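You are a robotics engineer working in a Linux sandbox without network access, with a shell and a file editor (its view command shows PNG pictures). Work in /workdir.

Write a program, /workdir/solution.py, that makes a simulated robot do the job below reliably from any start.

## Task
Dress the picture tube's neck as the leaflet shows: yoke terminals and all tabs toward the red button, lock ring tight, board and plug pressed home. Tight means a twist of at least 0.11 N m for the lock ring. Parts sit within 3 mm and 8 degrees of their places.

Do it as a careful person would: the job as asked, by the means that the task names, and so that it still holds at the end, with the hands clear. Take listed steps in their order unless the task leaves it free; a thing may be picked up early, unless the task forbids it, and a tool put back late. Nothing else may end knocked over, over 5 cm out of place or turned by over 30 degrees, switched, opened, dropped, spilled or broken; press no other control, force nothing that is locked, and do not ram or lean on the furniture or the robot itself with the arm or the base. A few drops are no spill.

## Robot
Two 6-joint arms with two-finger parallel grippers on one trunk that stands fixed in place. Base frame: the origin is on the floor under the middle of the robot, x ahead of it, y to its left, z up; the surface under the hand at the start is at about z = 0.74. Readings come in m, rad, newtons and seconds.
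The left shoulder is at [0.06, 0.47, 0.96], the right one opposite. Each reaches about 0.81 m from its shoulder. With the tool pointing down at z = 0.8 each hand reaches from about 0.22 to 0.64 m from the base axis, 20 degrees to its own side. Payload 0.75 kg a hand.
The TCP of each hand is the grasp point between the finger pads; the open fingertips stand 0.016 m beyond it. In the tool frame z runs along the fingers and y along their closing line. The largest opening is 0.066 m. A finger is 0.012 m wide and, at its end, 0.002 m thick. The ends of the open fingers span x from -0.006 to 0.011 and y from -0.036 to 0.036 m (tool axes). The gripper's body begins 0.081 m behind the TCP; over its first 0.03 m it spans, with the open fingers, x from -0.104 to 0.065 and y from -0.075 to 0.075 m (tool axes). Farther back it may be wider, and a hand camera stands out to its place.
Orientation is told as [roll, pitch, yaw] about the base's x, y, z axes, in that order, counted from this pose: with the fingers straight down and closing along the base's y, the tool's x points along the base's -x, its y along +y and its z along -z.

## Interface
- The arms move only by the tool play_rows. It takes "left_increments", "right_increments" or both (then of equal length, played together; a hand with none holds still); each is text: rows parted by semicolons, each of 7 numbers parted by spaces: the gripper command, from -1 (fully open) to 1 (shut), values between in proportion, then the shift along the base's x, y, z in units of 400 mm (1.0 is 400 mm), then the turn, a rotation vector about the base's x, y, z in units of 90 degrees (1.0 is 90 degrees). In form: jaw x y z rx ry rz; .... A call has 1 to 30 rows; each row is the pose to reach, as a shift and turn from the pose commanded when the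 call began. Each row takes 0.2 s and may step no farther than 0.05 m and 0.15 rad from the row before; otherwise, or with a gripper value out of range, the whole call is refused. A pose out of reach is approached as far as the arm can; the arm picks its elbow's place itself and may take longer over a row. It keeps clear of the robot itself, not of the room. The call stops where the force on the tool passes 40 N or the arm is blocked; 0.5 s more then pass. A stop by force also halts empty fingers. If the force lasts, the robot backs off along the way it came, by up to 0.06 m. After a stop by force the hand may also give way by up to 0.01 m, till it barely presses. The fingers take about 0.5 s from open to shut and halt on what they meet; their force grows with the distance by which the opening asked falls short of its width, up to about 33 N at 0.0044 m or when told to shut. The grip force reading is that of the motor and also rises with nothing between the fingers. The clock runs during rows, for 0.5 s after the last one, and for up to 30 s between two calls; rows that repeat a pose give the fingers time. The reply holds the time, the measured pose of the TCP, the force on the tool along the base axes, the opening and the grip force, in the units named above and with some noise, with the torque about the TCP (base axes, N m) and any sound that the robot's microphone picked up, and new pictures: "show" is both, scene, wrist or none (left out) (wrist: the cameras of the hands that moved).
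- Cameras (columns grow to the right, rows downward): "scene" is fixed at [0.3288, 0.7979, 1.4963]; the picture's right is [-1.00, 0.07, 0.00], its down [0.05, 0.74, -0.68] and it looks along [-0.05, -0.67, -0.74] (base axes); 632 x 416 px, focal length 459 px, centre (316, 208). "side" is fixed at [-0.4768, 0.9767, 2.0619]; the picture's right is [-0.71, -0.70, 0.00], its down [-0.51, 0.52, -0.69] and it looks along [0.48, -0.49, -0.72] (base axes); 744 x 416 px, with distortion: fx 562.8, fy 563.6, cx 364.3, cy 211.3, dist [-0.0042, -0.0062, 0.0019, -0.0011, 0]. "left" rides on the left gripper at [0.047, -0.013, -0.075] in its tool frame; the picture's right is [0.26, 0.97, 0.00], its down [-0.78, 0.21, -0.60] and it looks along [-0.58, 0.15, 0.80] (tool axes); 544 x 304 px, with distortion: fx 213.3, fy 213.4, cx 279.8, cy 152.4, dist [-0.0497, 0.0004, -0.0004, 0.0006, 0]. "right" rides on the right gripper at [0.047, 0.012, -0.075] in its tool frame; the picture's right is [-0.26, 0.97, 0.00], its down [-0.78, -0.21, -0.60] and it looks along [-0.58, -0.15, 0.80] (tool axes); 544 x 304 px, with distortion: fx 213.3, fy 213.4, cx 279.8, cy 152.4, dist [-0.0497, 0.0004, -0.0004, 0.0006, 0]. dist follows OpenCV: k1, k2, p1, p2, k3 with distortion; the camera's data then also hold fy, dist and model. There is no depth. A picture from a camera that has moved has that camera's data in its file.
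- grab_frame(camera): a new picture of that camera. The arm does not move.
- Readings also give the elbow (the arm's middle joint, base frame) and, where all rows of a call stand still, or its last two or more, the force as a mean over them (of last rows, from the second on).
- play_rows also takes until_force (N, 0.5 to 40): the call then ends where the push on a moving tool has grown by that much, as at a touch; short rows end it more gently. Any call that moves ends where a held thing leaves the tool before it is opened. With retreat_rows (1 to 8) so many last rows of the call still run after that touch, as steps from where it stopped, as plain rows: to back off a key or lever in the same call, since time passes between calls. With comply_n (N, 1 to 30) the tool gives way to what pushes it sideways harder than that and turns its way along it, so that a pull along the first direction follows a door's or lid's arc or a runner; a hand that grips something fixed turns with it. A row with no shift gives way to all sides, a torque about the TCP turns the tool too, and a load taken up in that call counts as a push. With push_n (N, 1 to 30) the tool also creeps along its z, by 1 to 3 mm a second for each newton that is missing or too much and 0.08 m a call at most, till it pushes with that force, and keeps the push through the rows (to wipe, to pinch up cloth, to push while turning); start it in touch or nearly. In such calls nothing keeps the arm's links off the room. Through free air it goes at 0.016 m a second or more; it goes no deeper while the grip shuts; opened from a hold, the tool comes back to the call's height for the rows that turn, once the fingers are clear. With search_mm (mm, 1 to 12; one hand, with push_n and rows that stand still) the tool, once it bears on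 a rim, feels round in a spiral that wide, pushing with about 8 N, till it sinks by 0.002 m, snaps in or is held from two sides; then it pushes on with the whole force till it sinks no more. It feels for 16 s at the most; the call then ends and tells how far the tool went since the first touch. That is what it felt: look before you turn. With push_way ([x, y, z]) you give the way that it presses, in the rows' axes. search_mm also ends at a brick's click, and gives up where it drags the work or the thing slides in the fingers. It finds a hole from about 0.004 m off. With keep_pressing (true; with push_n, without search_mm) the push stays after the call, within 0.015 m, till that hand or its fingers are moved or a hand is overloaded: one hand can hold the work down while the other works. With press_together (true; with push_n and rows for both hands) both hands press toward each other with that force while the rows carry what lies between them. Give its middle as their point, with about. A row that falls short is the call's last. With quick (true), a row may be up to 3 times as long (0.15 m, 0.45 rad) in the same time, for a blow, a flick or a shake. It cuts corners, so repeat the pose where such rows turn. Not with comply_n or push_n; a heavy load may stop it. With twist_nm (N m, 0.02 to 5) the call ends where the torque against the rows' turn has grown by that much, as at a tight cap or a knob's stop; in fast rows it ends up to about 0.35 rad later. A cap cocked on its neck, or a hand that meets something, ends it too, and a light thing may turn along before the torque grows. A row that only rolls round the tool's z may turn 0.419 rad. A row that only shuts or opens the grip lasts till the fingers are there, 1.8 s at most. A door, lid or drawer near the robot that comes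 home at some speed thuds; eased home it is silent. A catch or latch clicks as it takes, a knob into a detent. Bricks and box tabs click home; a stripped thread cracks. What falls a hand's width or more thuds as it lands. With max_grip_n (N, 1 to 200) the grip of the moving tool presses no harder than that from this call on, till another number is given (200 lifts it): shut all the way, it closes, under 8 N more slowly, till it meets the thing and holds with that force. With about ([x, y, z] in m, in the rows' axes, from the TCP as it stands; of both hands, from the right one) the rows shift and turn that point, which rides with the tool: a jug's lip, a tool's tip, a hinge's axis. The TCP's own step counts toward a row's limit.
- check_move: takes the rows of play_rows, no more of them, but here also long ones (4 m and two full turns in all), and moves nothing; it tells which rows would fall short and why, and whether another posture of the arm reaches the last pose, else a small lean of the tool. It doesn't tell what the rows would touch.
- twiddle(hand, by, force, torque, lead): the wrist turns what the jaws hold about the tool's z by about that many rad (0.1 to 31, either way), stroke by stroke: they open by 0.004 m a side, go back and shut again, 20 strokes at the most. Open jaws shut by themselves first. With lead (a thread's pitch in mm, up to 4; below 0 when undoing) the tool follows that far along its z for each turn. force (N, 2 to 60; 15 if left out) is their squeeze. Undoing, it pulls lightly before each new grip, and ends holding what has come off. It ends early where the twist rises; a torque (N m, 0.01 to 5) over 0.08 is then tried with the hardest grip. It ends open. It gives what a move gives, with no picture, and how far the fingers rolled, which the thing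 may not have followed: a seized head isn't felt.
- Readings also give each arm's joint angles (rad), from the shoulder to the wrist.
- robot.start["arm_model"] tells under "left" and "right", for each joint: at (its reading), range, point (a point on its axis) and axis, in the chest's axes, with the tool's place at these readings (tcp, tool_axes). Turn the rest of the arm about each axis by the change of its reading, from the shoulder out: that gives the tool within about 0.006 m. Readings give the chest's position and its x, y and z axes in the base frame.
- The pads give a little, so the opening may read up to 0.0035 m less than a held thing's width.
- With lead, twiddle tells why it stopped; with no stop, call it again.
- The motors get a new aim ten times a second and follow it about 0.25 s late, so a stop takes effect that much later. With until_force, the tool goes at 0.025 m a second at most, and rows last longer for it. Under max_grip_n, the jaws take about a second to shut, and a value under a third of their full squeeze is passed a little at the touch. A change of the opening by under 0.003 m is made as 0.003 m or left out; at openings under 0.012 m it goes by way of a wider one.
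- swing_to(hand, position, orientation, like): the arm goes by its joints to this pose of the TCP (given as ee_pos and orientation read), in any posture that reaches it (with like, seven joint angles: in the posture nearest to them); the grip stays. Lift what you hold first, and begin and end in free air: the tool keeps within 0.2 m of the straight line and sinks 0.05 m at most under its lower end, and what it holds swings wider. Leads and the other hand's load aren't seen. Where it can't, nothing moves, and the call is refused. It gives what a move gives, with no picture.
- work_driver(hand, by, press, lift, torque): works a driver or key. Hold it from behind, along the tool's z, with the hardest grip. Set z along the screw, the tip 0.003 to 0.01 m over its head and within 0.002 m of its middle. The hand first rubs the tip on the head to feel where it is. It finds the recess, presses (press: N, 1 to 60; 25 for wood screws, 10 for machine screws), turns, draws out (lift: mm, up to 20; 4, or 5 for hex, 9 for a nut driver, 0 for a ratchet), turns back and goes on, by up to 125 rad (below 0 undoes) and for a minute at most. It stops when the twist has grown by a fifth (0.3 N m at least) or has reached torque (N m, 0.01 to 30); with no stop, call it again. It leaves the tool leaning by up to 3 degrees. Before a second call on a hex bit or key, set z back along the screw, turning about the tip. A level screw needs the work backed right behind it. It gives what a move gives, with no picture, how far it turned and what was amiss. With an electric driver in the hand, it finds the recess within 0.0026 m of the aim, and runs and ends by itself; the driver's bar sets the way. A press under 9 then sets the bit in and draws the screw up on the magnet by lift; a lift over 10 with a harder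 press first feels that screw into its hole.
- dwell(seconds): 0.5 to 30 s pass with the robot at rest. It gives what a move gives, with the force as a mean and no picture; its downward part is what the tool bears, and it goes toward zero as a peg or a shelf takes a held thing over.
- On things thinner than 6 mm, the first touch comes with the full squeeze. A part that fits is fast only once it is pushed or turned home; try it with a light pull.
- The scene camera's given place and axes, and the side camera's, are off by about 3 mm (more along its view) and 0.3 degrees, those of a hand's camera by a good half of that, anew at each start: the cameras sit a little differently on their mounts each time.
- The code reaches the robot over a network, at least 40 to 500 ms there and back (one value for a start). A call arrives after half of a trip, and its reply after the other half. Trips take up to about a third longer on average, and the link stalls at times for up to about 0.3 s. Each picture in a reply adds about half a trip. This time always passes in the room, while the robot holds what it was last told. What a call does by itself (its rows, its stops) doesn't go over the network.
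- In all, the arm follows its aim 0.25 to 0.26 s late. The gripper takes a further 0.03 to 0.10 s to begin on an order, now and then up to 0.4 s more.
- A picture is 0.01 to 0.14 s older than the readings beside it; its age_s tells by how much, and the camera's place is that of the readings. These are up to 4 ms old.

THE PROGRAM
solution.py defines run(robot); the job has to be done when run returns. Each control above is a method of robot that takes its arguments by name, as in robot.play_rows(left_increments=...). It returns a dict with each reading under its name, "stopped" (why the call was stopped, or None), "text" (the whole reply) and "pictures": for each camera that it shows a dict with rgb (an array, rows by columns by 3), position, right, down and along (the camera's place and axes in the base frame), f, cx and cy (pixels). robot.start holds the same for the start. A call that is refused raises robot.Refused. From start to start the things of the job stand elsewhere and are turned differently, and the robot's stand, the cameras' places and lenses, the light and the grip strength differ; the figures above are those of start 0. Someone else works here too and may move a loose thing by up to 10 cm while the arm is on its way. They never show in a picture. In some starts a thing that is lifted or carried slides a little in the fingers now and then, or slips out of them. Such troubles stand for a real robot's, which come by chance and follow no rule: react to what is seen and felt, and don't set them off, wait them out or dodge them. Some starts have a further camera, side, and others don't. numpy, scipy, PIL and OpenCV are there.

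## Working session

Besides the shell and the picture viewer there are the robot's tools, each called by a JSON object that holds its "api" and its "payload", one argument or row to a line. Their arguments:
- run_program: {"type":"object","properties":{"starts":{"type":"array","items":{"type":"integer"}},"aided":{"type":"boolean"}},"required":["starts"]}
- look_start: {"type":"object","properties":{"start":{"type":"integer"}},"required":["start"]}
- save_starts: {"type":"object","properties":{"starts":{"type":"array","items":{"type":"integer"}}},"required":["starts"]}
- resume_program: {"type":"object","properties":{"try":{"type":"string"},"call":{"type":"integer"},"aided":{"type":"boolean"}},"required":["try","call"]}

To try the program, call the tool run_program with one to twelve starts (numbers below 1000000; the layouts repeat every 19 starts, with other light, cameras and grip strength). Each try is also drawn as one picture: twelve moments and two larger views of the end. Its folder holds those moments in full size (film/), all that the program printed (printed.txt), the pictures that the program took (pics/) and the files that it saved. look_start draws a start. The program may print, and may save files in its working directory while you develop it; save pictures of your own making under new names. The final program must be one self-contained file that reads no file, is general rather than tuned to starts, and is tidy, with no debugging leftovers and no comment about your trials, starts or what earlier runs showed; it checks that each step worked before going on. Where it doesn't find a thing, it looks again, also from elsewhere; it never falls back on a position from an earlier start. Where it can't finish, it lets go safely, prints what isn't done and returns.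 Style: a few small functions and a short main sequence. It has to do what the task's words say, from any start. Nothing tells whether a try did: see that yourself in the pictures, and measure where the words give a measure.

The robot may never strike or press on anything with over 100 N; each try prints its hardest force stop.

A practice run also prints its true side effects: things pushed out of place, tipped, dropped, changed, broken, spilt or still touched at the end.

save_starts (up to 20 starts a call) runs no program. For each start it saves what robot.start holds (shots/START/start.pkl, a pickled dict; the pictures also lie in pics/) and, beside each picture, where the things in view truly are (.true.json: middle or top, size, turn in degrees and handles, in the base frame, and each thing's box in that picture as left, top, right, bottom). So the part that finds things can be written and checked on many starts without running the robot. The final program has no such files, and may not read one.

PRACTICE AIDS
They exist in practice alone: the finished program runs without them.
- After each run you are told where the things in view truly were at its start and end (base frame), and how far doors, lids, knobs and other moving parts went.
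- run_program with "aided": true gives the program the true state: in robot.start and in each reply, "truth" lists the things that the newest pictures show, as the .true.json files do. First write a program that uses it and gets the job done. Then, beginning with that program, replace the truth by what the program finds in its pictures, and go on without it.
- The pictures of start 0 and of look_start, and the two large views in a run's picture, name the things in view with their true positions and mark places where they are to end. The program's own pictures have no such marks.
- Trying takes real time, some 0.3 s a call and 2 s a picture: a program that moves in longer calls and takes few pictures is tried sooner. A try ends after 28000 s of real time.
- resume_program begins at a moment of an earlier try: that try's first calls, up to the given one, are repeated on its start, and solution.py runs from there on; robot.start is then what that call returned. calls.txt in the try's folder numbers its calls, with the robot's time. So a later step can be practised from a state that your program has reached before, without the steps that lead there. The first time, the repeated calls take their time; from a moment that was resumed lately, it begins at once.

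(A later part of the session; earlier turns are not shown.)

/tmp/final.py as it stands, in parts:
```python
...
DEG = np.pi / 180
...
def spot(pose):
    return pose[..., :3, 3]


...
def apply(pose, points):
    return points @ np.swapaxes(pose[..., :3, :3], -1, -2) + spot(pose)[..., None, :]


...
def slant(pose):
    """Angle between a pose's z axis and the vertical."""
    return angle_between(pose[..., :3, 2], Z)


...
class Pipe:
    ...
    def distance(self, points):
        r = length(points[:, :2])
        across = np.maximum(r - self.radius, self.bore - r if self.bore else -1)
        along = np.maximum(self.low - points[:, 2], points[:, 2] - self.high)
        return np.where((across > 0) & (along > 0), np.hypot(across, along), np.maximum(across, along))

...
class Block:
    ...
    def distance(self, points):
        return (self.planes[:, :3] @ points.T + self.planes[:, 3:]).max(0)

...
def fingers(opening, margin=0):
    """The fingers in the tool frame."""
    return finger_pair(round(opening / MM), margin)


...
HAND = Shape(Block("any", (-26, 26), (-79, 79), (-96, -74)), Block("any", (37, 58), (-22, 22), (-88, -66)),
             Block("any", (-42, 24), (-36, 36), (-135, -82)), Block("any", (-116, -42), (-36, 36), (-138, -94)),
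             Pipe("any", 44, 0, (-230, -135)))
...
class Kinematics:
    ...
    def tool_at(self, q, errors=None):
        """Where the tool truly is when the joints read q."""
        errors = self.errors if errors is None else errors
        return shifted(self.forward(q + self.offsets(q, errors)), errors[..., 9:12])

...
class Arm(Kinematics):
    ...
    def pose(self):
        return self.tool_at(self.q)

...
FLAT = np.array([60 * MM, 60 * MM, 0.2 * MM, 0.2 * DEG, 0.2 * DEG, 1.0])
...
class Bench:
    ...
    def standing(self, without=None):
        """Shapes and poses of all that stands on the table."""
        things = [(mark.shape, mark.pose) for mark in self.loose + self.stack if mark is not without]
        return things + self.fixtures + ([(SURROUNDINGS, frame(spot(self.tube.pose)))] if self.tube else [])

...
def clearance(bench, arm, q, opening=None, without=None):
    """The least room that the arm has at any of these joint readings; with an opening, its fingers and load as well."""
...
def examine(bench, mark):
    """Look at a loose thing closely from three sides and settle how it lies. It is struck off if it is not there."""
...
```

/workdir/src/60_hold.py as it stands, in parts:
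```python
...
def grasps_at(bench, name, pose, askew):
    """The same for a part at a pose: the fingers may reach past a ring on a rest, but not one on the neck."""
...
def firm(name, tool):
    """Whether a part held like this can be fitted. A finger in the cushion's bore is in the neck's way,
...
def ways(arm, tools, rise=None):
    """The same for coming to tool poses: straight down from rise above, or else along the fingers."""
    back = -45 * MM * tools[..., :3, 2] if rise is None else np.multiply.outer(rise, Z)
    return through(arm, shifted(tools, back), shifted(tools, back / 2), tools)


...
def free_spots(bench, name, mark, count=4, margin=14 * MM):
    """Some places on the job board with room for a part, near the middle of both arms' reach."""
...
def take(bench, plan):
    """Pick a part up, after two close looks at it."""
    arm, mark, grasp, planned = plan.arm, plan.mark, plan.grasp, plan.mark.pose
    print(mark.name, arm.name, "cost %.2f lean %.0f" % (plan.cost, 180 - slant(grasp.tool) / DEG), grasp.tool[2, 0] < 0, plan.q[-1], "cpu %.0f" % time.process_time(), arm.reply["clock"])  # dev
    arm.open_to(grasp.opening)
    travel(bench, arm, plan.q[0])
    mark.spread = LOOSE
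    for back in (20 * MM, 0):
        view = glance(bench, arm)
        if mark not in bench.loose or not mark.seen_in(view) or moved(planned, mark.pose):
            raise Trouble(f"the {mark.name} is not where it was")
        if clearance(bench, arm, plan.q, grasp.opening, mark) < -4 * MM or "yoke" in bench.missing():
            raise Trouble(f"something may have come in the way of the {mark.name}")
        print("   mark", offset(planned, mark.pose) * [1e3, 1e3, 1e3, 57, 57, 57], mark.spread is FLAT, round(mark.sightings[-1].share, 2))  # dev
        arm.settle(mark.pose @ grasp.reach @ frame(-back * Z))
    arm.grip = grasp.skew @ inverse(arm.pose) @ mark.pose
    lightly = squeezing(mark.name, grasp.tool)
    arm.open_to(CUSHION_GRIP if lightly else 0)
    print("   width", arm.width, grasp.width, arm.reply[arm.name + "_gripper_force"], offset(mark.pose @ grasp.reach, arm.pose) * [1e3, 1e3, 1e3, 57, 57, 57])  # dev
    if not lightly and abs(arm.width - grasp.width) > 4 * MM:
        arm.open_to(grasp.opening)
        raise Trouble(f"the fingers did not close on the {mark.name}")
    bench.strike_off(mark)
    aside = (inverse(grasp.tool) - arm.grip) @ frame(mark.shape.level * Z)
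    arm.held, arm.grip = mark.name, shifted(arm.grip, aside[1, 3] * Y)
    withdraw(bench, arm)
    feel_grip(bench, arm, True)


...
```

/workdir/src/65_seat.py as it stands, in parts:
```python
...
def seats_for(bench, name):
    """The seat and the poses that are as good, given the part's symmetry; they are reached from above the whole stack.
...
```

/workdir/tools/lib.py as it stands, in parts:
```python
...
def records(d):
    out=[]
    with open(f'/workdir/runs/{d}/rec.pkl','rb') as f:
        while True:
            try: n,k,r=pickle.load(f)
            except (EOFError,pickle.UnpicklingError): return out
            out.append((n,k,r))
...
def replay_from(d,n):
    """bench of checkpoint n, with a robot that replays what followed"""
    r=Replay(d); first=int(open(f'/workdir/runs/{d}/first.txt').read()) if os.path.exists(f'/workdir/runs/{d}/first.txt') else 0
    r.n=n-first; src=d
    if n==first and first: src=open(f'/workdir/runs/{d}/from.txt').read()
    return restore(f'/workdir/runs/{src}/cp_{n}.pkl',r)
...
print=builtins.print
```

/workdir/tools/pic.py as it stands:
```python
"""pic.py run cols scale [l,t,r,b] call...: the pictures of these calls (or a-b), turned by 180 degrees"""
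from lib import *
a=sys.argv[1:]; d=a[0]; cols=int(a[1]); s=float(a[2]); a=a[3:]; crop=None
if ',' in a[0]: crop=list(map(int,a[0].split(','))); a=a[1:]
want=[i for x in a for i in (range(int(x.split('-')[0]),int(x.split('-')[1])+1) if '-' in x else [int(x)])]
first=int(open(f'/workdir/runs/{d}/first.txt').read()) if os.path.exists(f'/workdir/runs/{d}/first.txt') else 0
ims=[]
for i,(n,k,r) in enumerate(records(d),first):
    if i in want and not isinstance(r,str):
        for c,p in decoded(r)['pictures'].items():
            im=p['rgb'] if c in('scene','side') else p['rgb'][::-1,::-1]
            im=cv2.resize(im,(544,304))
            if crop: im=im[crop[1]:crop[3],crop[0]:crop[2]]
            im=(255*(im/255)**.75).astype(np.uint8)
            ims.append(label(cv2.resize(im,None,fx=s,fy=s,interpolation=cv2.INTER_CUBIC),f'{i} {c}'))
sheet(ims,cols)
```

View /workdir/v/a.png

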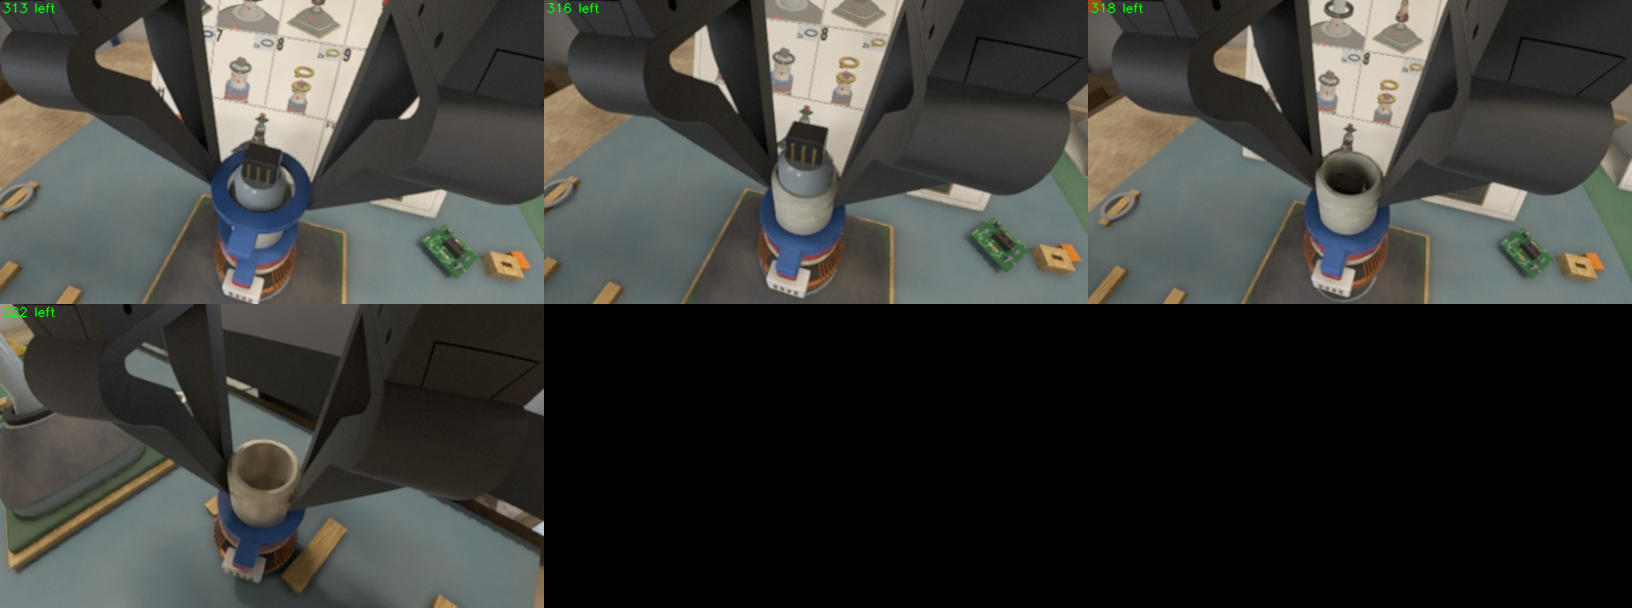

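```bash
cd /workdir/tools; cat > pl1.py <<'EOF'
from lib import *
import lib; lib.VERBOSE=False
b=replay_from('064_start227',737)
m=[m for m in b.loose if m.name=='plug'][0]
examine(b,m)
seats=seats_for(b,'plug')
opts=[g for g in grasps_at(b,'plug',m.pose,False)]
print(len(opts), m.spread is FLAT, m.pose, m.middle*1e3)
for g in opts:
    lean=180-slant(g.tool)/DEG
    for arm in b.arms[1:]:
        c,q=ways(arm,(m.pose@g.reach)[None])
        if c[0]<np.inf and 70<lean<110 and not g.tool[2,0]<0:
            T=arm.tool_at(q[0][-1]); P=np.vstack([apply(T,fingers(g.width).points)]); H=apply(T,HAND.points)
            print(arm.name,'lean %.0f'%lean,firm('plug',g.tool),'w %.0f %.0f'%(g.width*1e3,g.spare*1e3),'cost %.2f way %.2f'%(g.cost,c[0]),'clear %.1f %.1f'%(clearance(b,arm,q[0][-1],g.width,m)*1e3,clearance(b,arm,q[0],g.opening,m)*1e3),[(i,round(s.distance(p,P).min()*1e3),round(s.distance(p,H).min()*1e3)) for i,(s,p) in enumerate(b.standing(m)) if min(s.distance(p,P).min(),s.distance(p,H).min())<.006])
print([(i,(spot(p)*1e3).round()) for i,(s,p) in enumerate(b.standing(m))][12:])
print(free_spots(b,'plug',m))
EOF
python3 pl1.py 2>&1 | cut -c1-900| tail -30
```

```text
right lean 105 True w 20 6 cost 1.99 way 0.14 clear -3.8 -3.8 [(13, 20, -2), (18, 5, 69)]
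right lean 98 False w 20 14 cost 2.09 way 0.19 clear 0.9 0.9 [(13, 17, 3), (18, 5, 79)]
right lean 98 False w 20 7 cost 2.59 way 0.19 clear 0.9 0.9 [(13, 17, 3), (18, 5, 79)]
right lean 98 False w 20 6 cost 3.09 way 0.19 clear -0.3 -0.3 [(13, 16, 2)]
right lean 98 True w 20 14 cost 0.89 way 0.24 clear -2.8 -2.8 [(13, 18, -1), (18, 5, 75)]
right lean 98 True w 20 7 cost 1.39 way 0.24 clear -2.8 -2.8 [(13, 18, -1), (18, 5, 75)]
right lean 98 True w 20 6 cost 1.89 way 0.24 clear -3.1 -3.1 [(13, 16, -1)]
right lean 90 False w 20 14 cost 1.98 way 0.08 clear 3.2 3.2 [(13, 14, 5), (18, 6, 79)]
right lean 90 False w 20 7 cost 2.48 way 0.08 clear 3.2 3.2 [(13, 14, 5), (18, 6, 79)]
right lean 90 False w 20 6 cost 2.98 way 0.07 clear 3.2 3.2 [(13, 13, 5)]
right lean 90 True w 20 14 cost 0.78 way 0.11 clear -0.7 -0.7 [(13, 14, 1), (18, 6, 75)]
right lean 90 True w 20 7 cost 1.28 way 0.11 clear -0.7 -0.7 [(13, 14, 1), (18, 6, 75)]
right lean 90 True w 20 6 cost 1.78 way 0.10 clear -0.8 -0.8 [(13, 13, 1)]
right lean 83 False w 20 14 cost 1.87 way 0.00 clear -0.7 -0.7 [(13, 11, 1)]
right lean 83 False w 20 7 cost 2.37 way 0.00 clear -0.7 -0.7 [(13, 11, 1)]
right lean 83 False w 20 6 cost 2.87 way 0.00 clear -0.8 -0.8 [(13, 9, 1)]
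right lean 83 True w 20 14 cost 0.67 way 0.00 clear -4.7 -4.7 [(13, 11, -3)]
right lean 83 True w 20 7 cost 1.17 way 0.00 clear -4.7 -4.7 [(13, 11, -3)]
right lean 83 True w 20 6 cost 1.67 way 0.00 clear -4.7 -4.7 [(13, 10, -3)]
right lean 75 False w 20 14 cost 1.77 way 0.00 clear -6.2 -6.2 [(13, 8, -4)]
right lean 75 False w 20 7 cost 2.27 way 0.00 clear -6.2 -6.2 [(13, 8, -4)]
right lean 75 False w 20 6 cost 2.77 way 0.00 clear -6.3 -6.3 [(13, 7, -4)]
right lean 75 True w 20 14 cost 0.57 way 0.00 clear -10.0 -10.0 [(13, 9, -8)]
right lean 75 True w 20 7 cost 1.07 way 0.00 clear -10.0 -10.0 [(13, 9, -8)]
right lean 75 True w 20 6 cost 1.57 way 0.00 clear -10.1 -10.1 [(13, 7, -8)]
[(12, array([374.,  -7., 922.])), (13, array([0., 0., 0.])), (14, array([ 60., 470., 960.])), (15, array([  60., -470.,  960.])), (16, array([290., 310., 756.])), (17, array([288., 235., 756.])), (18, array([ 278., -315.,  756.])), (19, array([ 279., -240.,  756.])), (20, array([ 363., -317.,  756.])), (21, array([ 365., -242.,  756.])), (22, array([ 448., -283.,  748.])), (23, array([287., 155., 756.])), (24, array([ 281., -165.,  756.])), (25, array([375., 309., 756.])), (26, array([373.,  -6., 748.]))]
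[[ 0.23 -0.01  0.75]
 [ 0.23  0.05  0.75]
 [ 0.23 -0.07  0.75]
 [ 0.35  0.15  0.75]]
```

```bash
cd /workdir/tools; python3 pic.py 064_start227 3 1.0 765 767 769 771 773 775; ls ../runs/064_start227/film | head -20
```

```text
00_0s.png
01_42s.png
02_104s.png
03_194s.png
04_277s.png
05_434s.png
06_607s.png
07_887s.png
08_1037s.png
09_1277s.png
10_1503s.png
11_1840s.png
```

View /workdir/v/a.png

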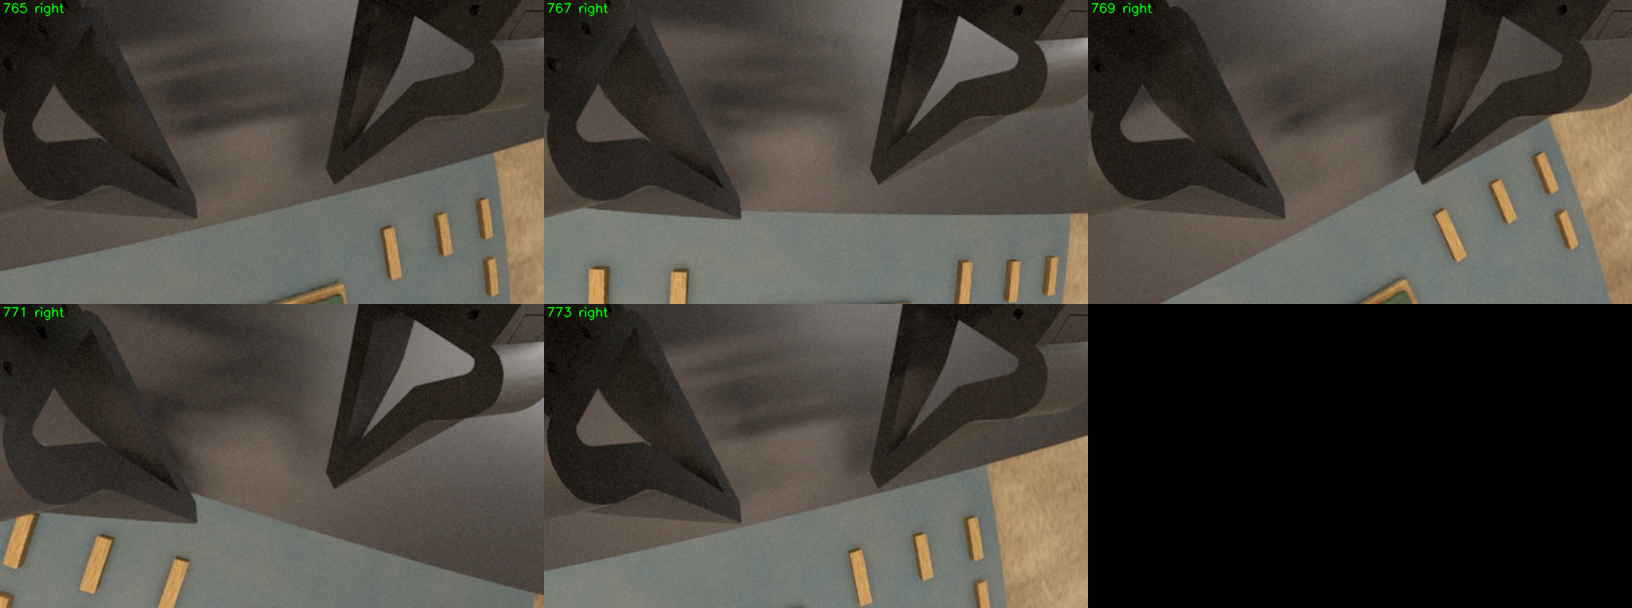

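```bash
cd /workdir/tools; cat > carry.py <<'EOF'
from lib import *
for d in sorted(glob.glob(f'/workdir/runs/{sys.argv[1]}_start*')):
    out=[];n_=0
    for i,(n,k,r) in enumerate(records(d.split('/')[-1])):
        if isinstance(r,str) or n not in('swing_to','play_rows'): continue
        arm='left' if 'left' in str(k.get('hand',''))+' '.join(k) else 'right'
        f=r[arm+'_gripper_force']; p=r[arm+'_ee_pos']; w=r[arm+'_gripper_width']
        if f>10 and w>.005:
            n_+=n=='swing_to'
            if (p[0]<.25 and p[2]>.85) or p[2]>1.02 or p[0]>.58: out.append(f"{i}{n[0]}:w{w*1e3:.0f}({p[0]:.2f},{p[1]:.2f},{p[2]:.2f})")
    print(d[-3:],n_,' '.join(out))
EOF
python3 carry.py 064 | cut -c1-400; python3 carry.py 063 | cut -c1-400
```

```text
223 31 126s:w30(0.41,0.16,1.10) 127s:w29(0.43,0.15,1.03) 129p:w29(0.42,0.15,1.02) 130p:w29(0.43,0.15,1.02) 131p:w29(0.42,0.15,1.02) 163s:w44(0.47,0.21,1.03) 233s:w44(0.38,0.11,1.04) 273s:w40(0.46,0.21,1.03) 307s:w44(0.41,0.16,1.10) 354s:w44(0.33,-0.08,1.12) 437s:w44(0.40,-0.07,1.14) 532s:w40(0.41,0.14,1.09) 750s:w45(0.42,0.15,1.04) 853p:w19(0.43,0.08,1.06) 854p:w19(0.42,0.11,1.10)
227 23 118s:w29(0.43,0.06,1.11) 119s:w29(0.37,-0.01,1.03) 121p:w29(0.38,-0.00,1.02) 123p:w29(0.38,-0.00,1.02) 125p:w29(0.37,-0.00,1.02) 126p:w29(0.38,-0.00,1.02) 127p:w29(0.38,-0.00,1.02) 128p:w29(0.38,-0.00,1.02) 165s:w44(0.36,-0.02,1.13) 212s:w43(0.33,0.08,1.10) 256s:w40(0.35,-0.04,1.06) 297s:w44(0.36,0.02,1.13) 331s:w43(0.35,-0.02,1.13) 366s:w40(0.44,0.05,1.04) 405s:w43(0.36,-0.02,1.13) 449s:w4
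237 27 125s:w29(0.36,0.01,1.11) 126s:w29(0.38,0.00,1.03) 130p:w29(0.38,0.00,1.02) 132p:w29(0.38,0.00,1.02) 181s:w44(0.44,-0.06,1.04) 222s:w44(0.36,0.03,1.12) 262s:w40(0.37,0.01,1.04) 294s:w44(0.36,-0.02,1.12) 334s:w44(0.36,0.02,1.12) 380s:w40(0.35,-0.04,1.05) 414s:w44(0.36,-0.02,1.13) 451s:w44(0.36,-0.02,1.13) 508s:w40(0.38,-0.01,1.05) 720s:w45(0.44,-0.06,1.06) 772p:w19(0.48,-0.14,1.02) 773p:w19(0
239 29 208s:w29(0.30,0.09,1.17) 209s:w29(0.32,0.05,1.03) 210p:w29(0.32,0.05,1.02) 212p:w29(0.32,0.05,1.03) 213p:w29(0.32,0.05,1.03) 245s:w44(0.38,0.10,1.03) 282s:w44(0.31,0.00,1.05) 316s:w40(0.38,0.10,1.03) 348s:w44(0.32,0.05,1.04) 381s:w44(0.25,-0.18,0.86) 415s:w44(0.33,0.04,1.04) 447s:w40(0.40,-0.01,1.04) 489s:w44(0.32,0.02,1.13) 529s:w44(0.33,0.04,1.04) 584s:w41(0.40,-0.01,1.05) 868s:w45(0.33,0
240 32 123s:w29(0.41,0.05,1.19) 124s:w29(0.38,-0.11,1.02) 158s:w44(0.43,-0.16,1.03) 191s:w44(0.45,-0.03,1.07) 231s:w40(0.36,-0.12,1.10) 265s:w44(0.36,-0.12,1.10) 332s:w44(0.29,0.05,1.10) 364s:w40(0.36,-0.07,1.15) 405s:w44(0.38,-0.11,1.03) 440s:w44(0.43,-0.16,1.03) 472s:w40(0.34,-0.15,1.05) 660s:w44(0.42,-0.16,1.04) 698p:w19(0.43,-0.14,1.05) 699p:w19(0.40,-0.14,1.14) 700p:w19(0.36,-0.17,1.19) 772s:
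242 28 131s:w30(0.40,0.17,1.15) 132s:w30(0.42,0.15,1.02) 163s:w44(0.47,0.21,1.03) 237s:w44(0.38,0.11,1.04) 273s:w40(0.37,0.10,1.03) 310s:w44(0.42,0.15,1.03) 352s:w44(0.33,-0.08,1.13) 388s:w40(0.47,0.21,1.03) 425s:w44(0.40,-0.08,1.14) 521s:w41(0.41,0.13,1.09) 733s:w45(0.37,0.10,1.04) 827s:w19(0.38,-0.02,1.10) 829p:w19(0.40,0.03,1.06) 830p:w19(0.41,0.08,1.02)
243 29 117s:w30(0.46,0.17,1.11) 118s:w30(0.42,0.10,1.03) 170s:w44(0.41,0.12,1.10) 214s:w44(0.41,0.07,1.15) 264s:w40(0.41,0.12,1.11) 300s:w44(0.42,0.10,1.04) 342s:w44(0.32,-0.12,1.13) 385s:w39(0.42,0.10,1.04) 435p:w44(0.50,0.02,1.06) 474s:w44(0.42,0.06,1.15) 737s:w45(0.42,0.09,1.06) 787p:w19(0.48,0.01,1.06) 788p:w19(0.41,0.06,1.16)
244 25 110s:w29(0.37,0.01,1.11) 111s:w29(0.38,-0.00,1.03) 146s:w44(0.36,-0.02,1.12) 188s:w44(0.38,0.00,1.04) 240s:w40(0.37,0.00,1.04) 280s:w43(0.36,-0.02,1.12) 333s:w44(0.36,0.04,1.06) 381s:w40(0.35,-0.05,1.05) 419s:w44(0.38,-0.01,1.04) 468s:w44(0.34,-0.06,1.23) 501s:w40(0.44,-0.06,1.05) 712s:w45(0.37,-0.01,1.05) 764s:w19(0.37,-0.02,1.04)
246 28 113s:w29(0.43,0.06,1.11) 114s:w29(0.37,-0.01,1.03) 116p:w29(0.38,-0.00,1.02) 127p:w29(0.38,-0.00,1.02) 154s:w44(0.44,-0.06,1.04) 186s:w44(0.37,0.00,1.04) 228s:w40(0.36,-0.02,1.13) 272s:w44(0.33,0.08,1.10) 344s:w43(0.33,-0.06,1.23) 379s:w40(0.37,0.00,1.04) 425s:w44(0.35,-0.04,1.05) 458s:w44(0.37,-0.01,1.04) 507s:w40(0.43,-0.06,1.05) 723s:w45(0.43,-0.05,1.06) 808s:w19(0.34,0.00,1.15) 809s:w19
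248 31 116s:w29(0.46,0.17,1.11) 117s:w29(0.42,0.10,1.03) 118p:w29(0.43,0.11,1.02) 119p:w29(0.43,0.11,1.03) 121p:w29(0.43,0.11,1.02) 122p:w29(0.43,0.11,1.02) 157s:w44(0.41,0.13,1.11) 196s:w44(0.41,0.07,1.15) 237s:w40(0.41,0.12,1.11) 271s:w43(0.41,0.12,1.11) 317s:w44(0.41,-0.06,1.13) 349s:w40(0.36,0.07,1.05) 386p:w44(0.50,0.03,1.06) 423s:w44(0.41,0.07,1.16) 464s:w41(0.36,0.06,1.05) 679s:w45(0.42,0.1
249 28 114s:w30(0.41,0.16,1.11) 115s:w30(0.37,0.09,1.03) 116p:w30(0.37,0.09,1.02) 117p:w30(0.37,0.09,1.03) 119p:w30(0.37,0.10,1.02) 120p:w30(0.37,0.10,1.02) 122p:w30(0.37,0.09,1.03) 123p:w30(0.37,0.10,1.03) 154s:w44(0.37,0.10,1.03) 191s:w44(0.36,0.07,1.15) 243s:w40(0.28,-0.06,1.12) 282s:w44(0.35,0.11,1.10) 353s:w44(0.36,-0.02,1.11) 390s:w40(0.42,0.15,1.03) 425s:w44(0.34,-0.12,1.14) 467p:w44(0.37,0
253 15 123s:w29(0.35,0.04,1.19) 124s:w29(0.37,-0.00,1.03) 126p:w29(0.37,-0.00,1.02) 128p:w29(0.38,0.00,1.02) 129p:w29(0.37,0.00,1.02) 130p:w29(0.37,-0.00,1.02) 132p:w29(0.38,-0.00,1.02) 167s:w43(0.37,0.00,1.04) 203s:w43(0.36,-0.01,1.12) 232s:w40(0.43,-0.07,1.13) 270s:w43(0.36,-0.01,1.13) 305s:w43(0.44,0.05,1.04) 319s:w29(0.37,0.02,1.11)
217 25 124s:w30(0.35,0.04,1.19) 125s:w30(0.38,-0.00,1.02) 127p:w30(0.38,-0.00,1.02) 131p:w30(0.38,-0.00,1.02) 160s:w44(0.35,0.04,1.06) 194s:w44(0.36,-0.01,1.13) 242s:w40(0.37,0.00,1.04) 283s:w44(0.36,-0.01,1.12) 320s:w44(0.36,0.02,1.12) 355s:w40(0.42,-0.08,1.06) 382s:w44(0.37,0.01,1.04) 418s:w44(0.36,-0.01,1.13) 475s:w41(0.42,-0.06,1.14) 629s:w44(0.43,-0.04,1.05) 665s:w19(0.41,-0.04,1.08)
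219 29 107s:w30(0.43,0.06,1.10) 181s:w29(0.37,0.01,1.11) 182s:w29(0.38,0.00,1.02) 229s:w44(0.44,-0.05,1.04) 266s:w44(0.38,0.01,1.04) 300s:w40(0.36,-0.02,1.12) 334s:w44(0.32,-0.08,1.09) 371s:w44(0.38,0.01,1.04) 405s:w40(0.36,0.02,1.12) 452s:w44(0.34,-0.06,1.23) 486s:w44(0.36,-0.02,1.13) 527s:w41(0.36,-0.02,1.13) 723s:w45(0.43,-0.05,1.05) 767s:w19(0.35,-0.01,1.06)
220 24 231s:w29(0.30,0.08,1.17) 232s:w29(0.32,0.05,1.03) 233p:w29(0.32,0.05,1.02) 273s:w44(0.38,0.10,1.03) 310s:w44(0.33,0.04,1.04) 355s:w40(0.32,0.05,1.03) 386s:w44(0.31,0.07,1.11) 415s:w45(0.33,0.04,1.03) 447s:w40(0.40,-0.01,1.05) 482s:w44(0.32,0.02,1.13) 524s:w44(0.32,0.02,1.13) 559s:w41(0.32,0.02,1.13) 711s:w45(0.32,0.04,1.05) 768s:w19(0.39,-0.00,1.06)
222 25 137s:w30(0.35,0.03,1.19) 138s:w30(0.38,-0.01,1.03) 139p:w30(0.37,-0.01,1.02) 142p:w30(0.37,-0.01,1.02) 144p:w30(0.37,-0.01,1.02) 174s:w43(0.36,0.02,1.12) 208s:w44(0.44,-0.06,1.04) 250s:w40(0.35,-0.04,1.06) 280s:w43(0.36,-0.02,1.12) 327s:w43(0.43,0.05,1.04) 368s:w40(0.36,0.01,1.13) 401s:w43(0.44,-0.06,1.04) 439s:w43(0.37,-0.01,1.04) 488s:w40(0.36,-0.02,1.13) 749s:w45(0.43,-0.05,1.05)
223 0 
225 24 117s:w29(0.35,0.03,1.19) 118s:w29(0.38,-0.00,1.02) 119p:w29(0.38,-0.00,1.02) 156s:w44(0.37,-0.01,1.04) 187s:w44(0.36,0.02,1.12) 222s:w40(0.35,-0.05,1.05) 256s:w44(0.36,-0.03,1.12) 308s:w44(0.35,0.04,1.06) 351s:w40(0.36,0.01,1.11) 380s:w44(0.36,-0.02,1.13) 415s:w44(0.34,-0.06,1.23) 457s:w40(0.44,-0.06,1.06) 673s:w44(0.37,-0.01,1.05) 713s:w19(0.36,-0.04,1.13)
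226 35 142s:w30(0.45,0.22,1.10) 143s:w30(0.42,0.15,1.03) 146p:w30(0.43,0.15,1.02) 177s:w44(0.47,0.22,1.03) 212s:w45(0.42,0.14,1.06) 255s:w40(0.38,0.11,1.03) 285s:w44(0.41,0.16,1.10) 322s:w44(0.33,-0.07,1.12) 356s:w40(0.46,0.21,1.02) 388s:w44(0.41,-0.07,1.13) 481s:w40(0.38,0.11,1.04) 701s:w45(0.37,0.11,1.05)
227 34 113s:w29(0.34,0.04,1.20) 114s:w29(0.38,-0.01,1.03) 116p:w29(0.38,-0.00,1.02) 118p:w29(0.37,-0.00,1.02) 120p:w29(0.37,-0.00,1.02) 150s:w44(0.37,-0.01,1.05) 199s:w43(0.35,0.04,1.06) 233s:w40(0.41,-0.09,1.06) 266s:w44(0.37,0.02,1.13) 302s:w44(0.36,-0.02,1.13) 352s:w40(0.37,0.00,1.04) 388s:w43(0.36,-0.02,1.13) 423s:w43(0.37,-0.01,1.04) 460s:w40(0.44,-0.06,1.05) 657s:w45(0.43,-0.05,1.06) 718s:w1
228 37 216s:w29(0.41,0.16,1.10) 217s:w29(0.42,0.15,1.03) 251s:w43(0.47,0.21,1.03) 348s:w40(0.46,0.21,1.03) 385s:w43(0.38,0.18,1.04) 423s:w43(0.33,-0.08,1.12) 462s:w40(0.37,0.10,1.03) 501s:w44(0.40,-0.07,1.13) 867s:w45(0.37,0.11,1.05) 952s:w19(0.43,0.12,1.10)
231 24 113s:w29(0.37,0.02,1.11) 114s:w29(0.38,0.00,1.03) 116p:w29(0.38,0.01,1.02) 118p:w29(0.38,0.00,1.02) 120p:w29(0.38,0.00,1.02) 152s:w44(0.44,-0.05,1.04) 189s:w44(0.38,0.01,1.04) 232s:w40(0.37,0.01,1.04) 268s:w44(0.36,-0.02,1.13) 306s:w44(0.38,0.01,1.04) 361s:w40(0.36,-0.02,1.12) 392s:w44(0.36,-0.02,1.13) 419s:w44(0.36,-0.02,1.13) 463s:w40(0.36,-0.02,1.13) 624s:w45(0.43,-0.06,1.05) 667p:w19(0.
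232 30 106s:w30(0.40,0.25,1.09) 107s:w30(0.37,0.20,1.03) 140s:w44(0.41,0.25,1.02) 226s:w40(0.41,0.25,1.02) 261s:w44(0.37,-0.00,1.09) 367s:w44(0.44,0.02,1.11) 438s:w40(0.44,0.08,1.08) 668s:w45(0.43,0.00,1.11) 749s:w19(0.32,-0.08,1.04)
235 27 131s:w30(0.40,0.21,1.09) 132s:w30(0.37,0.14,1.03) 133p:w30(0.37,0.15,1.02) 134p:w30(0.37,0.15,1.02) 135p:w30(0.37,0.15,1.02) 164s:w43(0.37,0.15,1.02) 202s:w45(0.44,0.06,1.08) 323s:w43(0.41,0.20,1.03) 358s:w43(0.28,-0.08,1.11) 393s:w40(0.41,0.20,1.02) 429s:w44(0.44,-0.02,1.13) 472p:w44(0.45,0.09,1.06) 521s:w40(0.42,0.04,1.10) 670s:w45(0.49,0.07,1.12) 794s:w19(0.41,-0.05,1.12) 796p:w19(0.40,0
```

```bash
cd /workdir; grep -l "left the tool" runs/0[4-6]*/log.txt | wc -l; grep -B2 -A3 "STOP.*left the tool" runs/0[56]*/log.txt | cut -c6-170 | sed 's/np.float64//g; s/log.txt//' | head -70; echo; sed -n '/checkpoint .* plug/,$p' runs/064_start249/log.txt | cut -c1-170| sed 's/np.float64//g' | grep -v "^   work"; sed -n '/checkpoint .* plug/,$p' runs/064_start240/log.txt | cut -c1-170| sed 's/np.float64//g' | grep -v "work [148] \|work [12][026]"; grep -B6 "^Setback" runs/064_start246/log.txt | cut -c1-170
```

```text
14
052_start112/-   width 0.0112 0.012 33.1 [ 0.27 -0.58  0.01  0.13  0.13  0.32]
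052_start112/-   grip [0.8] 1 0.8 [ 0.31  0.52 -0.1   0.17 -0.02 -0.47] 0.0112
052_start112/:  [753] STOP swing_to stopped (left hand): the held thing left the tool; the commanded pose is now the measured one
052_start112/-  [753] text: heard: thud
052_start112/-Setback: the left arm was stopped: stopped (left hand): the held thing left the tool; the commanded pose is now the measured one.
052_start112/-   found board 0.48 [330.38  69.66 748.  ] -79.9999999999835

052_start123/-   width 0.0115 0.012 29.0 [-0.25  0.15  0.24 -0.12 -0.14 -0.31]
052_start123/-   grip [0.77] 1 0.77 [ 0.78 -0.51  2.76 -0.16  0.01  1.37] 0.0115
052_start123/:  [734] STOP swing_to stopped (right hand): the held thing left the tool; the commanded pose is now the measured one
052_start123/-  [734] text: heard: thud
052_start123/-Setback: the right arm was stopped: stopped (right hand): the held thing left the tool; the commanded pose is now the measured one.
052_start123/-   found board 0.37 [484.21 -51.67 748.  ] -1.0721683195903575e-14

062_start215/-   mark [ 0.12 -0.21 -0.41 -0.78 -0.13  0.  ] False 0.67
062_start215/-   width 0.0532 0.055 31.9 [-0.74  0.52 -0.59 -0.12  0.    0.1 ]
062_start215/:  [187] STOP play_rows stopped in row 4 (left hand): the held thing left the tool; the commanded pose is now the measured one
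062_start215/-   cushion [0.24]
062_start215/-  setback: the cushion has slipped out of the fingers.
062_start215/-== checkpoint 189 after setback cpu 145

062_start215/-   mark [-0.07 -0.09  0.02 -0.63 -0.21  0.  ] False 0.67
062_start215/-   width 0.0546 0.055 32.7 [ 1.31 -0.66 -3.83 -0.37  0.36 -0.32]
062_start215/:  [227] STOP play_rows stopped in row 4 (left hand): the held thing left the tool; the commanded pose is now the measured one
062_start215/-   cushion [0.21]
062_start215/-  setback: the cushion has slipped out of the fingers.
062_start215/-== checkpoint 229 after setback cpu 167

064_start227/-   width 0.0188 0.02 33.0 [ 0.23 -0.54 -0.07  0.05  0.16 -0.3 ]
064_start227/-   grip [0.77] 1 0.77 [ 0.    0.03  1.18 -0.06  0.28 -0.82] 0.0188
064_start227/:  [761] STOP swing_to stopped (right hand): the held thing left the tool; the commanded pose is now the measured one
064_start227/-  [761] text: heard: thud
064_start227/-Setback: the right arm was stopped: stopped (right hand): the held thing left the tool; the commanded pose is now the measured one.
064_start227/-Stopped: the plug is nowhere to be seen. Not done: plug.

064_start253/-   miss [ 1.17 -0.73  0.51 -0.32 -0.11  0.2 ] shift [ 0.2  -0.35 -0.11]
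064_start253/-   miss [-0.74 -0.01 -0.24  0.15  0.09  0.25] shift [ 0.11 -0.33  0.22]
064_start253/:  [315] STOP play_rows stopped in row 23 (left hand): the held thing left the tool; the commanded pose is now the measured one
064_start253/-   entered [ 0.53  0.29 -8.19 -0.03 -0.25 -0.06] share 0.0 tipped 0.0 [-2.9, 4.7, -1.4]
064_start253/-   grip [0.09 0.   0.1  0.12 0.13 0.42] 36 0.42 [  3.39  -0.45   9.87   2.29 -26.03  -0.37] 0.0289
064_start253/-  [323] STOP play_rows stopped in row 7 (left hand): the force on the tool passed its limit at 44 N (the readings are from after the stop); the 

== checkpoint 951 plug cpu 223
   direct inf ferry inf 48 233.082640301
   tipping 2.812819813473729 233.32613964
plug right cost 2.81 lean 75 False [0.47 0.44 2.17 0.48 0.77 2.85] cpu 233 1866.5
   mark [ 0.01 -0.08  0.04 -0.39 -0.09  1.37] True 0.75
   mark [ 0.02 -0.2   0.12 -0.33  0.01  0.09] True 0.74
  [962] STOP play_rows stopped in row 1 (right hand): the force on the tool passed its limit at 40 N (the readings are from after the stop); the commanded pose is now the
   width 0.0 0.02 22.8 [ 2.08  6.36 -5.85 -0.14  0.76  0.55]
Setback: the fingers did not close on the plug.
   shifted plug 25.49325639190233
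   examined plug [ 275.81 -268.67  746.47] slant 90 [(0.8), (0.91), (0.82)]
   direct inf ferry inf 48 261.483199873
   tipping 2.6157559263393684 261.775733909
plug right cost 2.62 lean 60 True [ 0.43  0.57  2.01  0.49  1.02 -0.09] cpu 262 1916.2
   mark [ 0.25 -0.19 -0.08  0.16 -0.26  0.41] True 0.91
   mark [-0.37 -0.49 -0.15  0.24 -0.27  3.2 ] True 0.93
   width 0.02 0.02 29.2 [ 0.21 -1.42 -1.82  0.01  0.01  0.15]
   grip [0.73] 1 0.73 [-1.82 -0.55  2.09 -0.03 -0.41  0.43] 0.0192
   examined plug [228.41 -38.73 753.23] slant 80 [(0.91), (0.89), (0.75)]
plug left cost 0.44 lean 60 False [ 1.1   0.94  1.07  0.41  1.19 -2.18] cpu 283 1726.6
   lost plug 0.054800737895249356
Setback: the plug is not where it was.
   found plug 0.48 [275.53 -23.57 754.  ] -0.04745574733884815
   examined plug [276.21 -22.83 753.6 ] slant 87 [(0.87), (0.84), (0.77)]
plug right cost 0.71 lean 83 False [ 1.08  0.81  1.3   0.07  1.09 -2.08] cpu 307 2021.5
   mark [ 0.1  -0.1  -0.13  0.04  0.7   1.25] True 0.79
   mark [ 0.43 -0.25 -0.19 -0.   -2.5   3.01] True 0.82
   width 0.0189 0.02 29.2 [ 0.52 -0.59 -0.71  0.11  0.07  0.11]
   grip [0.73] 1 0.73 [-0.7   0.43  0.7  -0.1   0.28 -0.26] 0.0189
   grip [0.61 0.   0.24 0.73] 4 0.73 [-1.39 -0.86  2.97  0.08  0.01  0.36] 0.0189
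   miss [-0.95  0.36  0.83 -0.75  0.13 -0.32] shift [-0.06  0.15 -0.04]
   miss [ 0.27 -0.87  0.69 -0.07  0.04  0.16] shift [ 0.04  0.16 -0.19]
   miss [ 0.32 -1.05 -0.39  0.11 -0.21  0.18] shift [-0.14  0.12  0.08]
   touch (0, 0, 23, 0, 3)
  [1070] text: heard: snap
   entered [ 1.29 -0.44 -8.01  1.5   0.83  0.04] share 0.96 tipped 0.1 [-1.3, -1.8, 0.6]
The neck is dressed.
end cpu 315 clock 2078 calls 1081 wall 2046
== checkpoint 680 plug cpu 256
plug right cost 1.13 lean 98 False [0.44 0.22 2.49 0.12 0.58 0.26] cpu 256 1272.1
   mark [ 0.17 -0.   -0.1   0.03  0.99  0.14] True 0.88
   mark [-0.06  0.06 -0.14  0.01  0.05  0.  ] True 0.7
   width 0.0189 0.02 33.2 [-0.63  0.52  0.15 -0.08 -0.29  0.07]
   grip [0.33 0.47 0.   0.81] 4 0.81 [-3.43 -0.53  4.82 -0.07 -0.38  0.38] 0.0189
REFUSED swing_to it found no way there; nothing moved
REFUSED swing_to it found no way there; nothing moved
   grip [0.27 0.37 0.   0.37 0.34] 5 0.37 [ 2.36  0.46  0.43 -0.12  0.24 -0.36] 0.0189
   miss [ 0.76 -1.48  1.55 -0.46 -0.22 -0.16] shift [-0.39  0.58  0.09]
   grip [0.37 0.   0.36 0.56 0.4 ] 5 0.56 [-2.73 -0.6   4.52 -0.07  0.12  0.19] 0.0189
   miss [-0.15  1.44 -0.12  0.51 -0.03  0.16] shift [-0.15  0.34  0.04]
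   miss [-0.17 -0.69  0.35 -0.11 -0.01 -0.01] shift [-0.08  0.72 -0.05]
   touch (0, 0, 24, -1, 1)
   work 24 [1.3, 4.5, 16.3] [-0.25  0.94 -5.53] False (-1, 0, 19, -1, 2)
   work 28 [1.5, 4.4, 17.7] [ 0.09  0.75 -5.36] False (-1, 0, 19, 0, 3)
   entered [ 0.6   0.64 -6.77 -0.34 -1.25  0.23] share 0.0 tipped 0.0 [-1.7, -2.0, 0.0]
   grip [0.4  0.   0.43 0.55 0.39] 5 0.55 [-2.63 -0.    5.32 -0.08  0.25  0.  ] 0.0189
   miss [ 0.22 -1.64  0.37 -0.09 -0.14 -0.15] shift [ 0.08  1.18 -0.03]
   miss [ 0.35  0.   -0.31  0.2  -0.03  0.01] shift [-0.25  0.94  0.24]
   touch (0, -1, 25, -1, 1)
   work 24 [-0.2, 3.2, 16.3] [ 0.42  0.31 -6.1 ] False (-1, 0, 19, -1, 3)
   work 28 [-0.1, 1.7, 17.6] [-0.2   0.43 -6.32] False (-1, 0, 19, -1, 3)
   entered [-0.03  0.49 -6.61 -0.08 -1.36 -0.18] share 0.0 tipped 0.0 [0.1, -1.9, 0.3]
   grip [0.37 0.   0.35 0.56 0.37] 5 0.56 [-2.33  0.01  5.13 -0.08  0.25  0.05] 0.0189
   miss [ 0.06 -1.33 -0.23  0.01  0.08 -0.19] shift [-0.11  1.12  0.04]
   miss [ 0.21 -0.78 -0.45  0.06  0.1  -0.19] shift [-0.08  1.29  0.05]
   touch (-2, 0, 25, 0, 2)
   work 24 [1.0, 3.0, 14.0] [ 1.45 -0.63 -7.09] False (-1, 0, 18, -1, 4)
   work 28 [0.9, 3.7, 17.2] [ 1.26 -0.22 -6.99] False (-1, 0, 19, 0, 5)
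   entered [-0.72  0.39 -7.02 -0.24 -1.24  0.3 ] share 0.0 tipped 0.0 [0.0, 1.6, -0.2]
   grip [0.31 0.   0.36 0.49 0.34] 5 0.49 [-2.22  0.25  5.08 -0.08  0.14 -0.09] 0.0189
   miss [-0.39 -1.8  -0.62 -0.35 -0.02  0.19] shift [-0.06  1.49  0.03]
   miss [ 0.44  0.6   0.35  0.21 -0.05 -0.12] shift [-0.2   0.66  0.11]
   touch (2, 0, 25, 0, 4)
   work 24 [1.8, 3.7, 14.6] [ 0.09  0.36 -0.79] False (2, 0, 24, -1, 5)
   work 28 [0.2, 3.4, 16.0] [ 0.68  0.24 -1.17] False (2, 0, 24, 0, 5)
   entered [ 2.53 -0.12 -1.24 -0.38 -1.52  0.  ] share 0.21 tipped 0.1 [-0.3, -0.8, -1.6]
   grip [0.36 0.   0.29 0.51 0.28] 5 0.51 [-2.23  0.01  4.68  0.    0.11 -0.21] 0.0189
REFUSED swing_to it found no way there; nothing moved
REFUSED swing_to it found no way there; nothing moved
   examined plug [359.14  61.47 752.24] slant 91 [(0.86), (0.78), (0.96)]
Setback: the plug does not go on.
   examined plug [359.22  60.48 754.53] slant 97 [(0.71), (0.79), (0.8)]
plug left cost 0.92 lean 83 False [ 0.82  0.85  1.25  0.33  1.17 -1.85] cpu 318 1600.4
   mark [ 0.31  0.08  0.12  0.48 -0.4  -1.02] True 0.81
   mark [ 0.58  0.08  0.24  0.42 -6.45 -3.24] True 0.83
   width 0.0189 0.02 33.4 [ 0.27 -0.16  0.45  0.09 -0.11 -0.19]
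   grip [0.74] 1 0.74 [-0.05 -0.36  0.55  0.07  0.14  0.14] 0.0189
   grip [0.68 0.   0.44 0.74] 4 0.74 [-1.44  0.77  3.34 -0.05 -0.17 -0.41] 0.0189
   miss [-0.02 -0.81 -0.49 -0.32  0.48  0.16] shift [-0.16  0.2   0.12]
   miss [ 0.77 -0.68  0.51 -0.16 -0.04 -0.12] shift [-0.41  0.09  0.39]
   miss [-0.17 -0.33  1.07 -0.17  0.03  0.23] shift [-0.19  0.28  0.14]
   touch (0, 0, 24, -2, 1)
  [850] text: heard: snap
   entered [-0.4  -0.93 -8.5   1.38 -0.99 -0.73] share 0.86 tipped 0.2 [0.4, -4.7, -2.5]
The neck is dressed.
end cpu 329 clock 1688 calls 862 wall 2024
blue ring right cost 0.24 lean 0 False [ 0.8   0.35  2.23  0.05  0.55 -2.31] cpu 113 477.2
   mark [ 0.02  0.06  0.33 -0.21 -0.18 -0.02] True 0.85
   mark [ 0.01  0.    0.02 -0.01  0.02 -0.07] True 0.86
   width 0.0436 0.045 27.4 [-0.4  -0.25  0.84 -0.12 -0.19  0.07]
   grip [0.91] 1 0.91 [ 0.    0.15 -1.34  2.07  0.93 -0.17] 0.0436
   examined blue ring [ 281.66 -163.23  756.3 ] slant 0 [np.float64(0.82), np.float64(0.84), np.float64(0.86)]
Setback: the blue ring cannot be set down as it is held.
```

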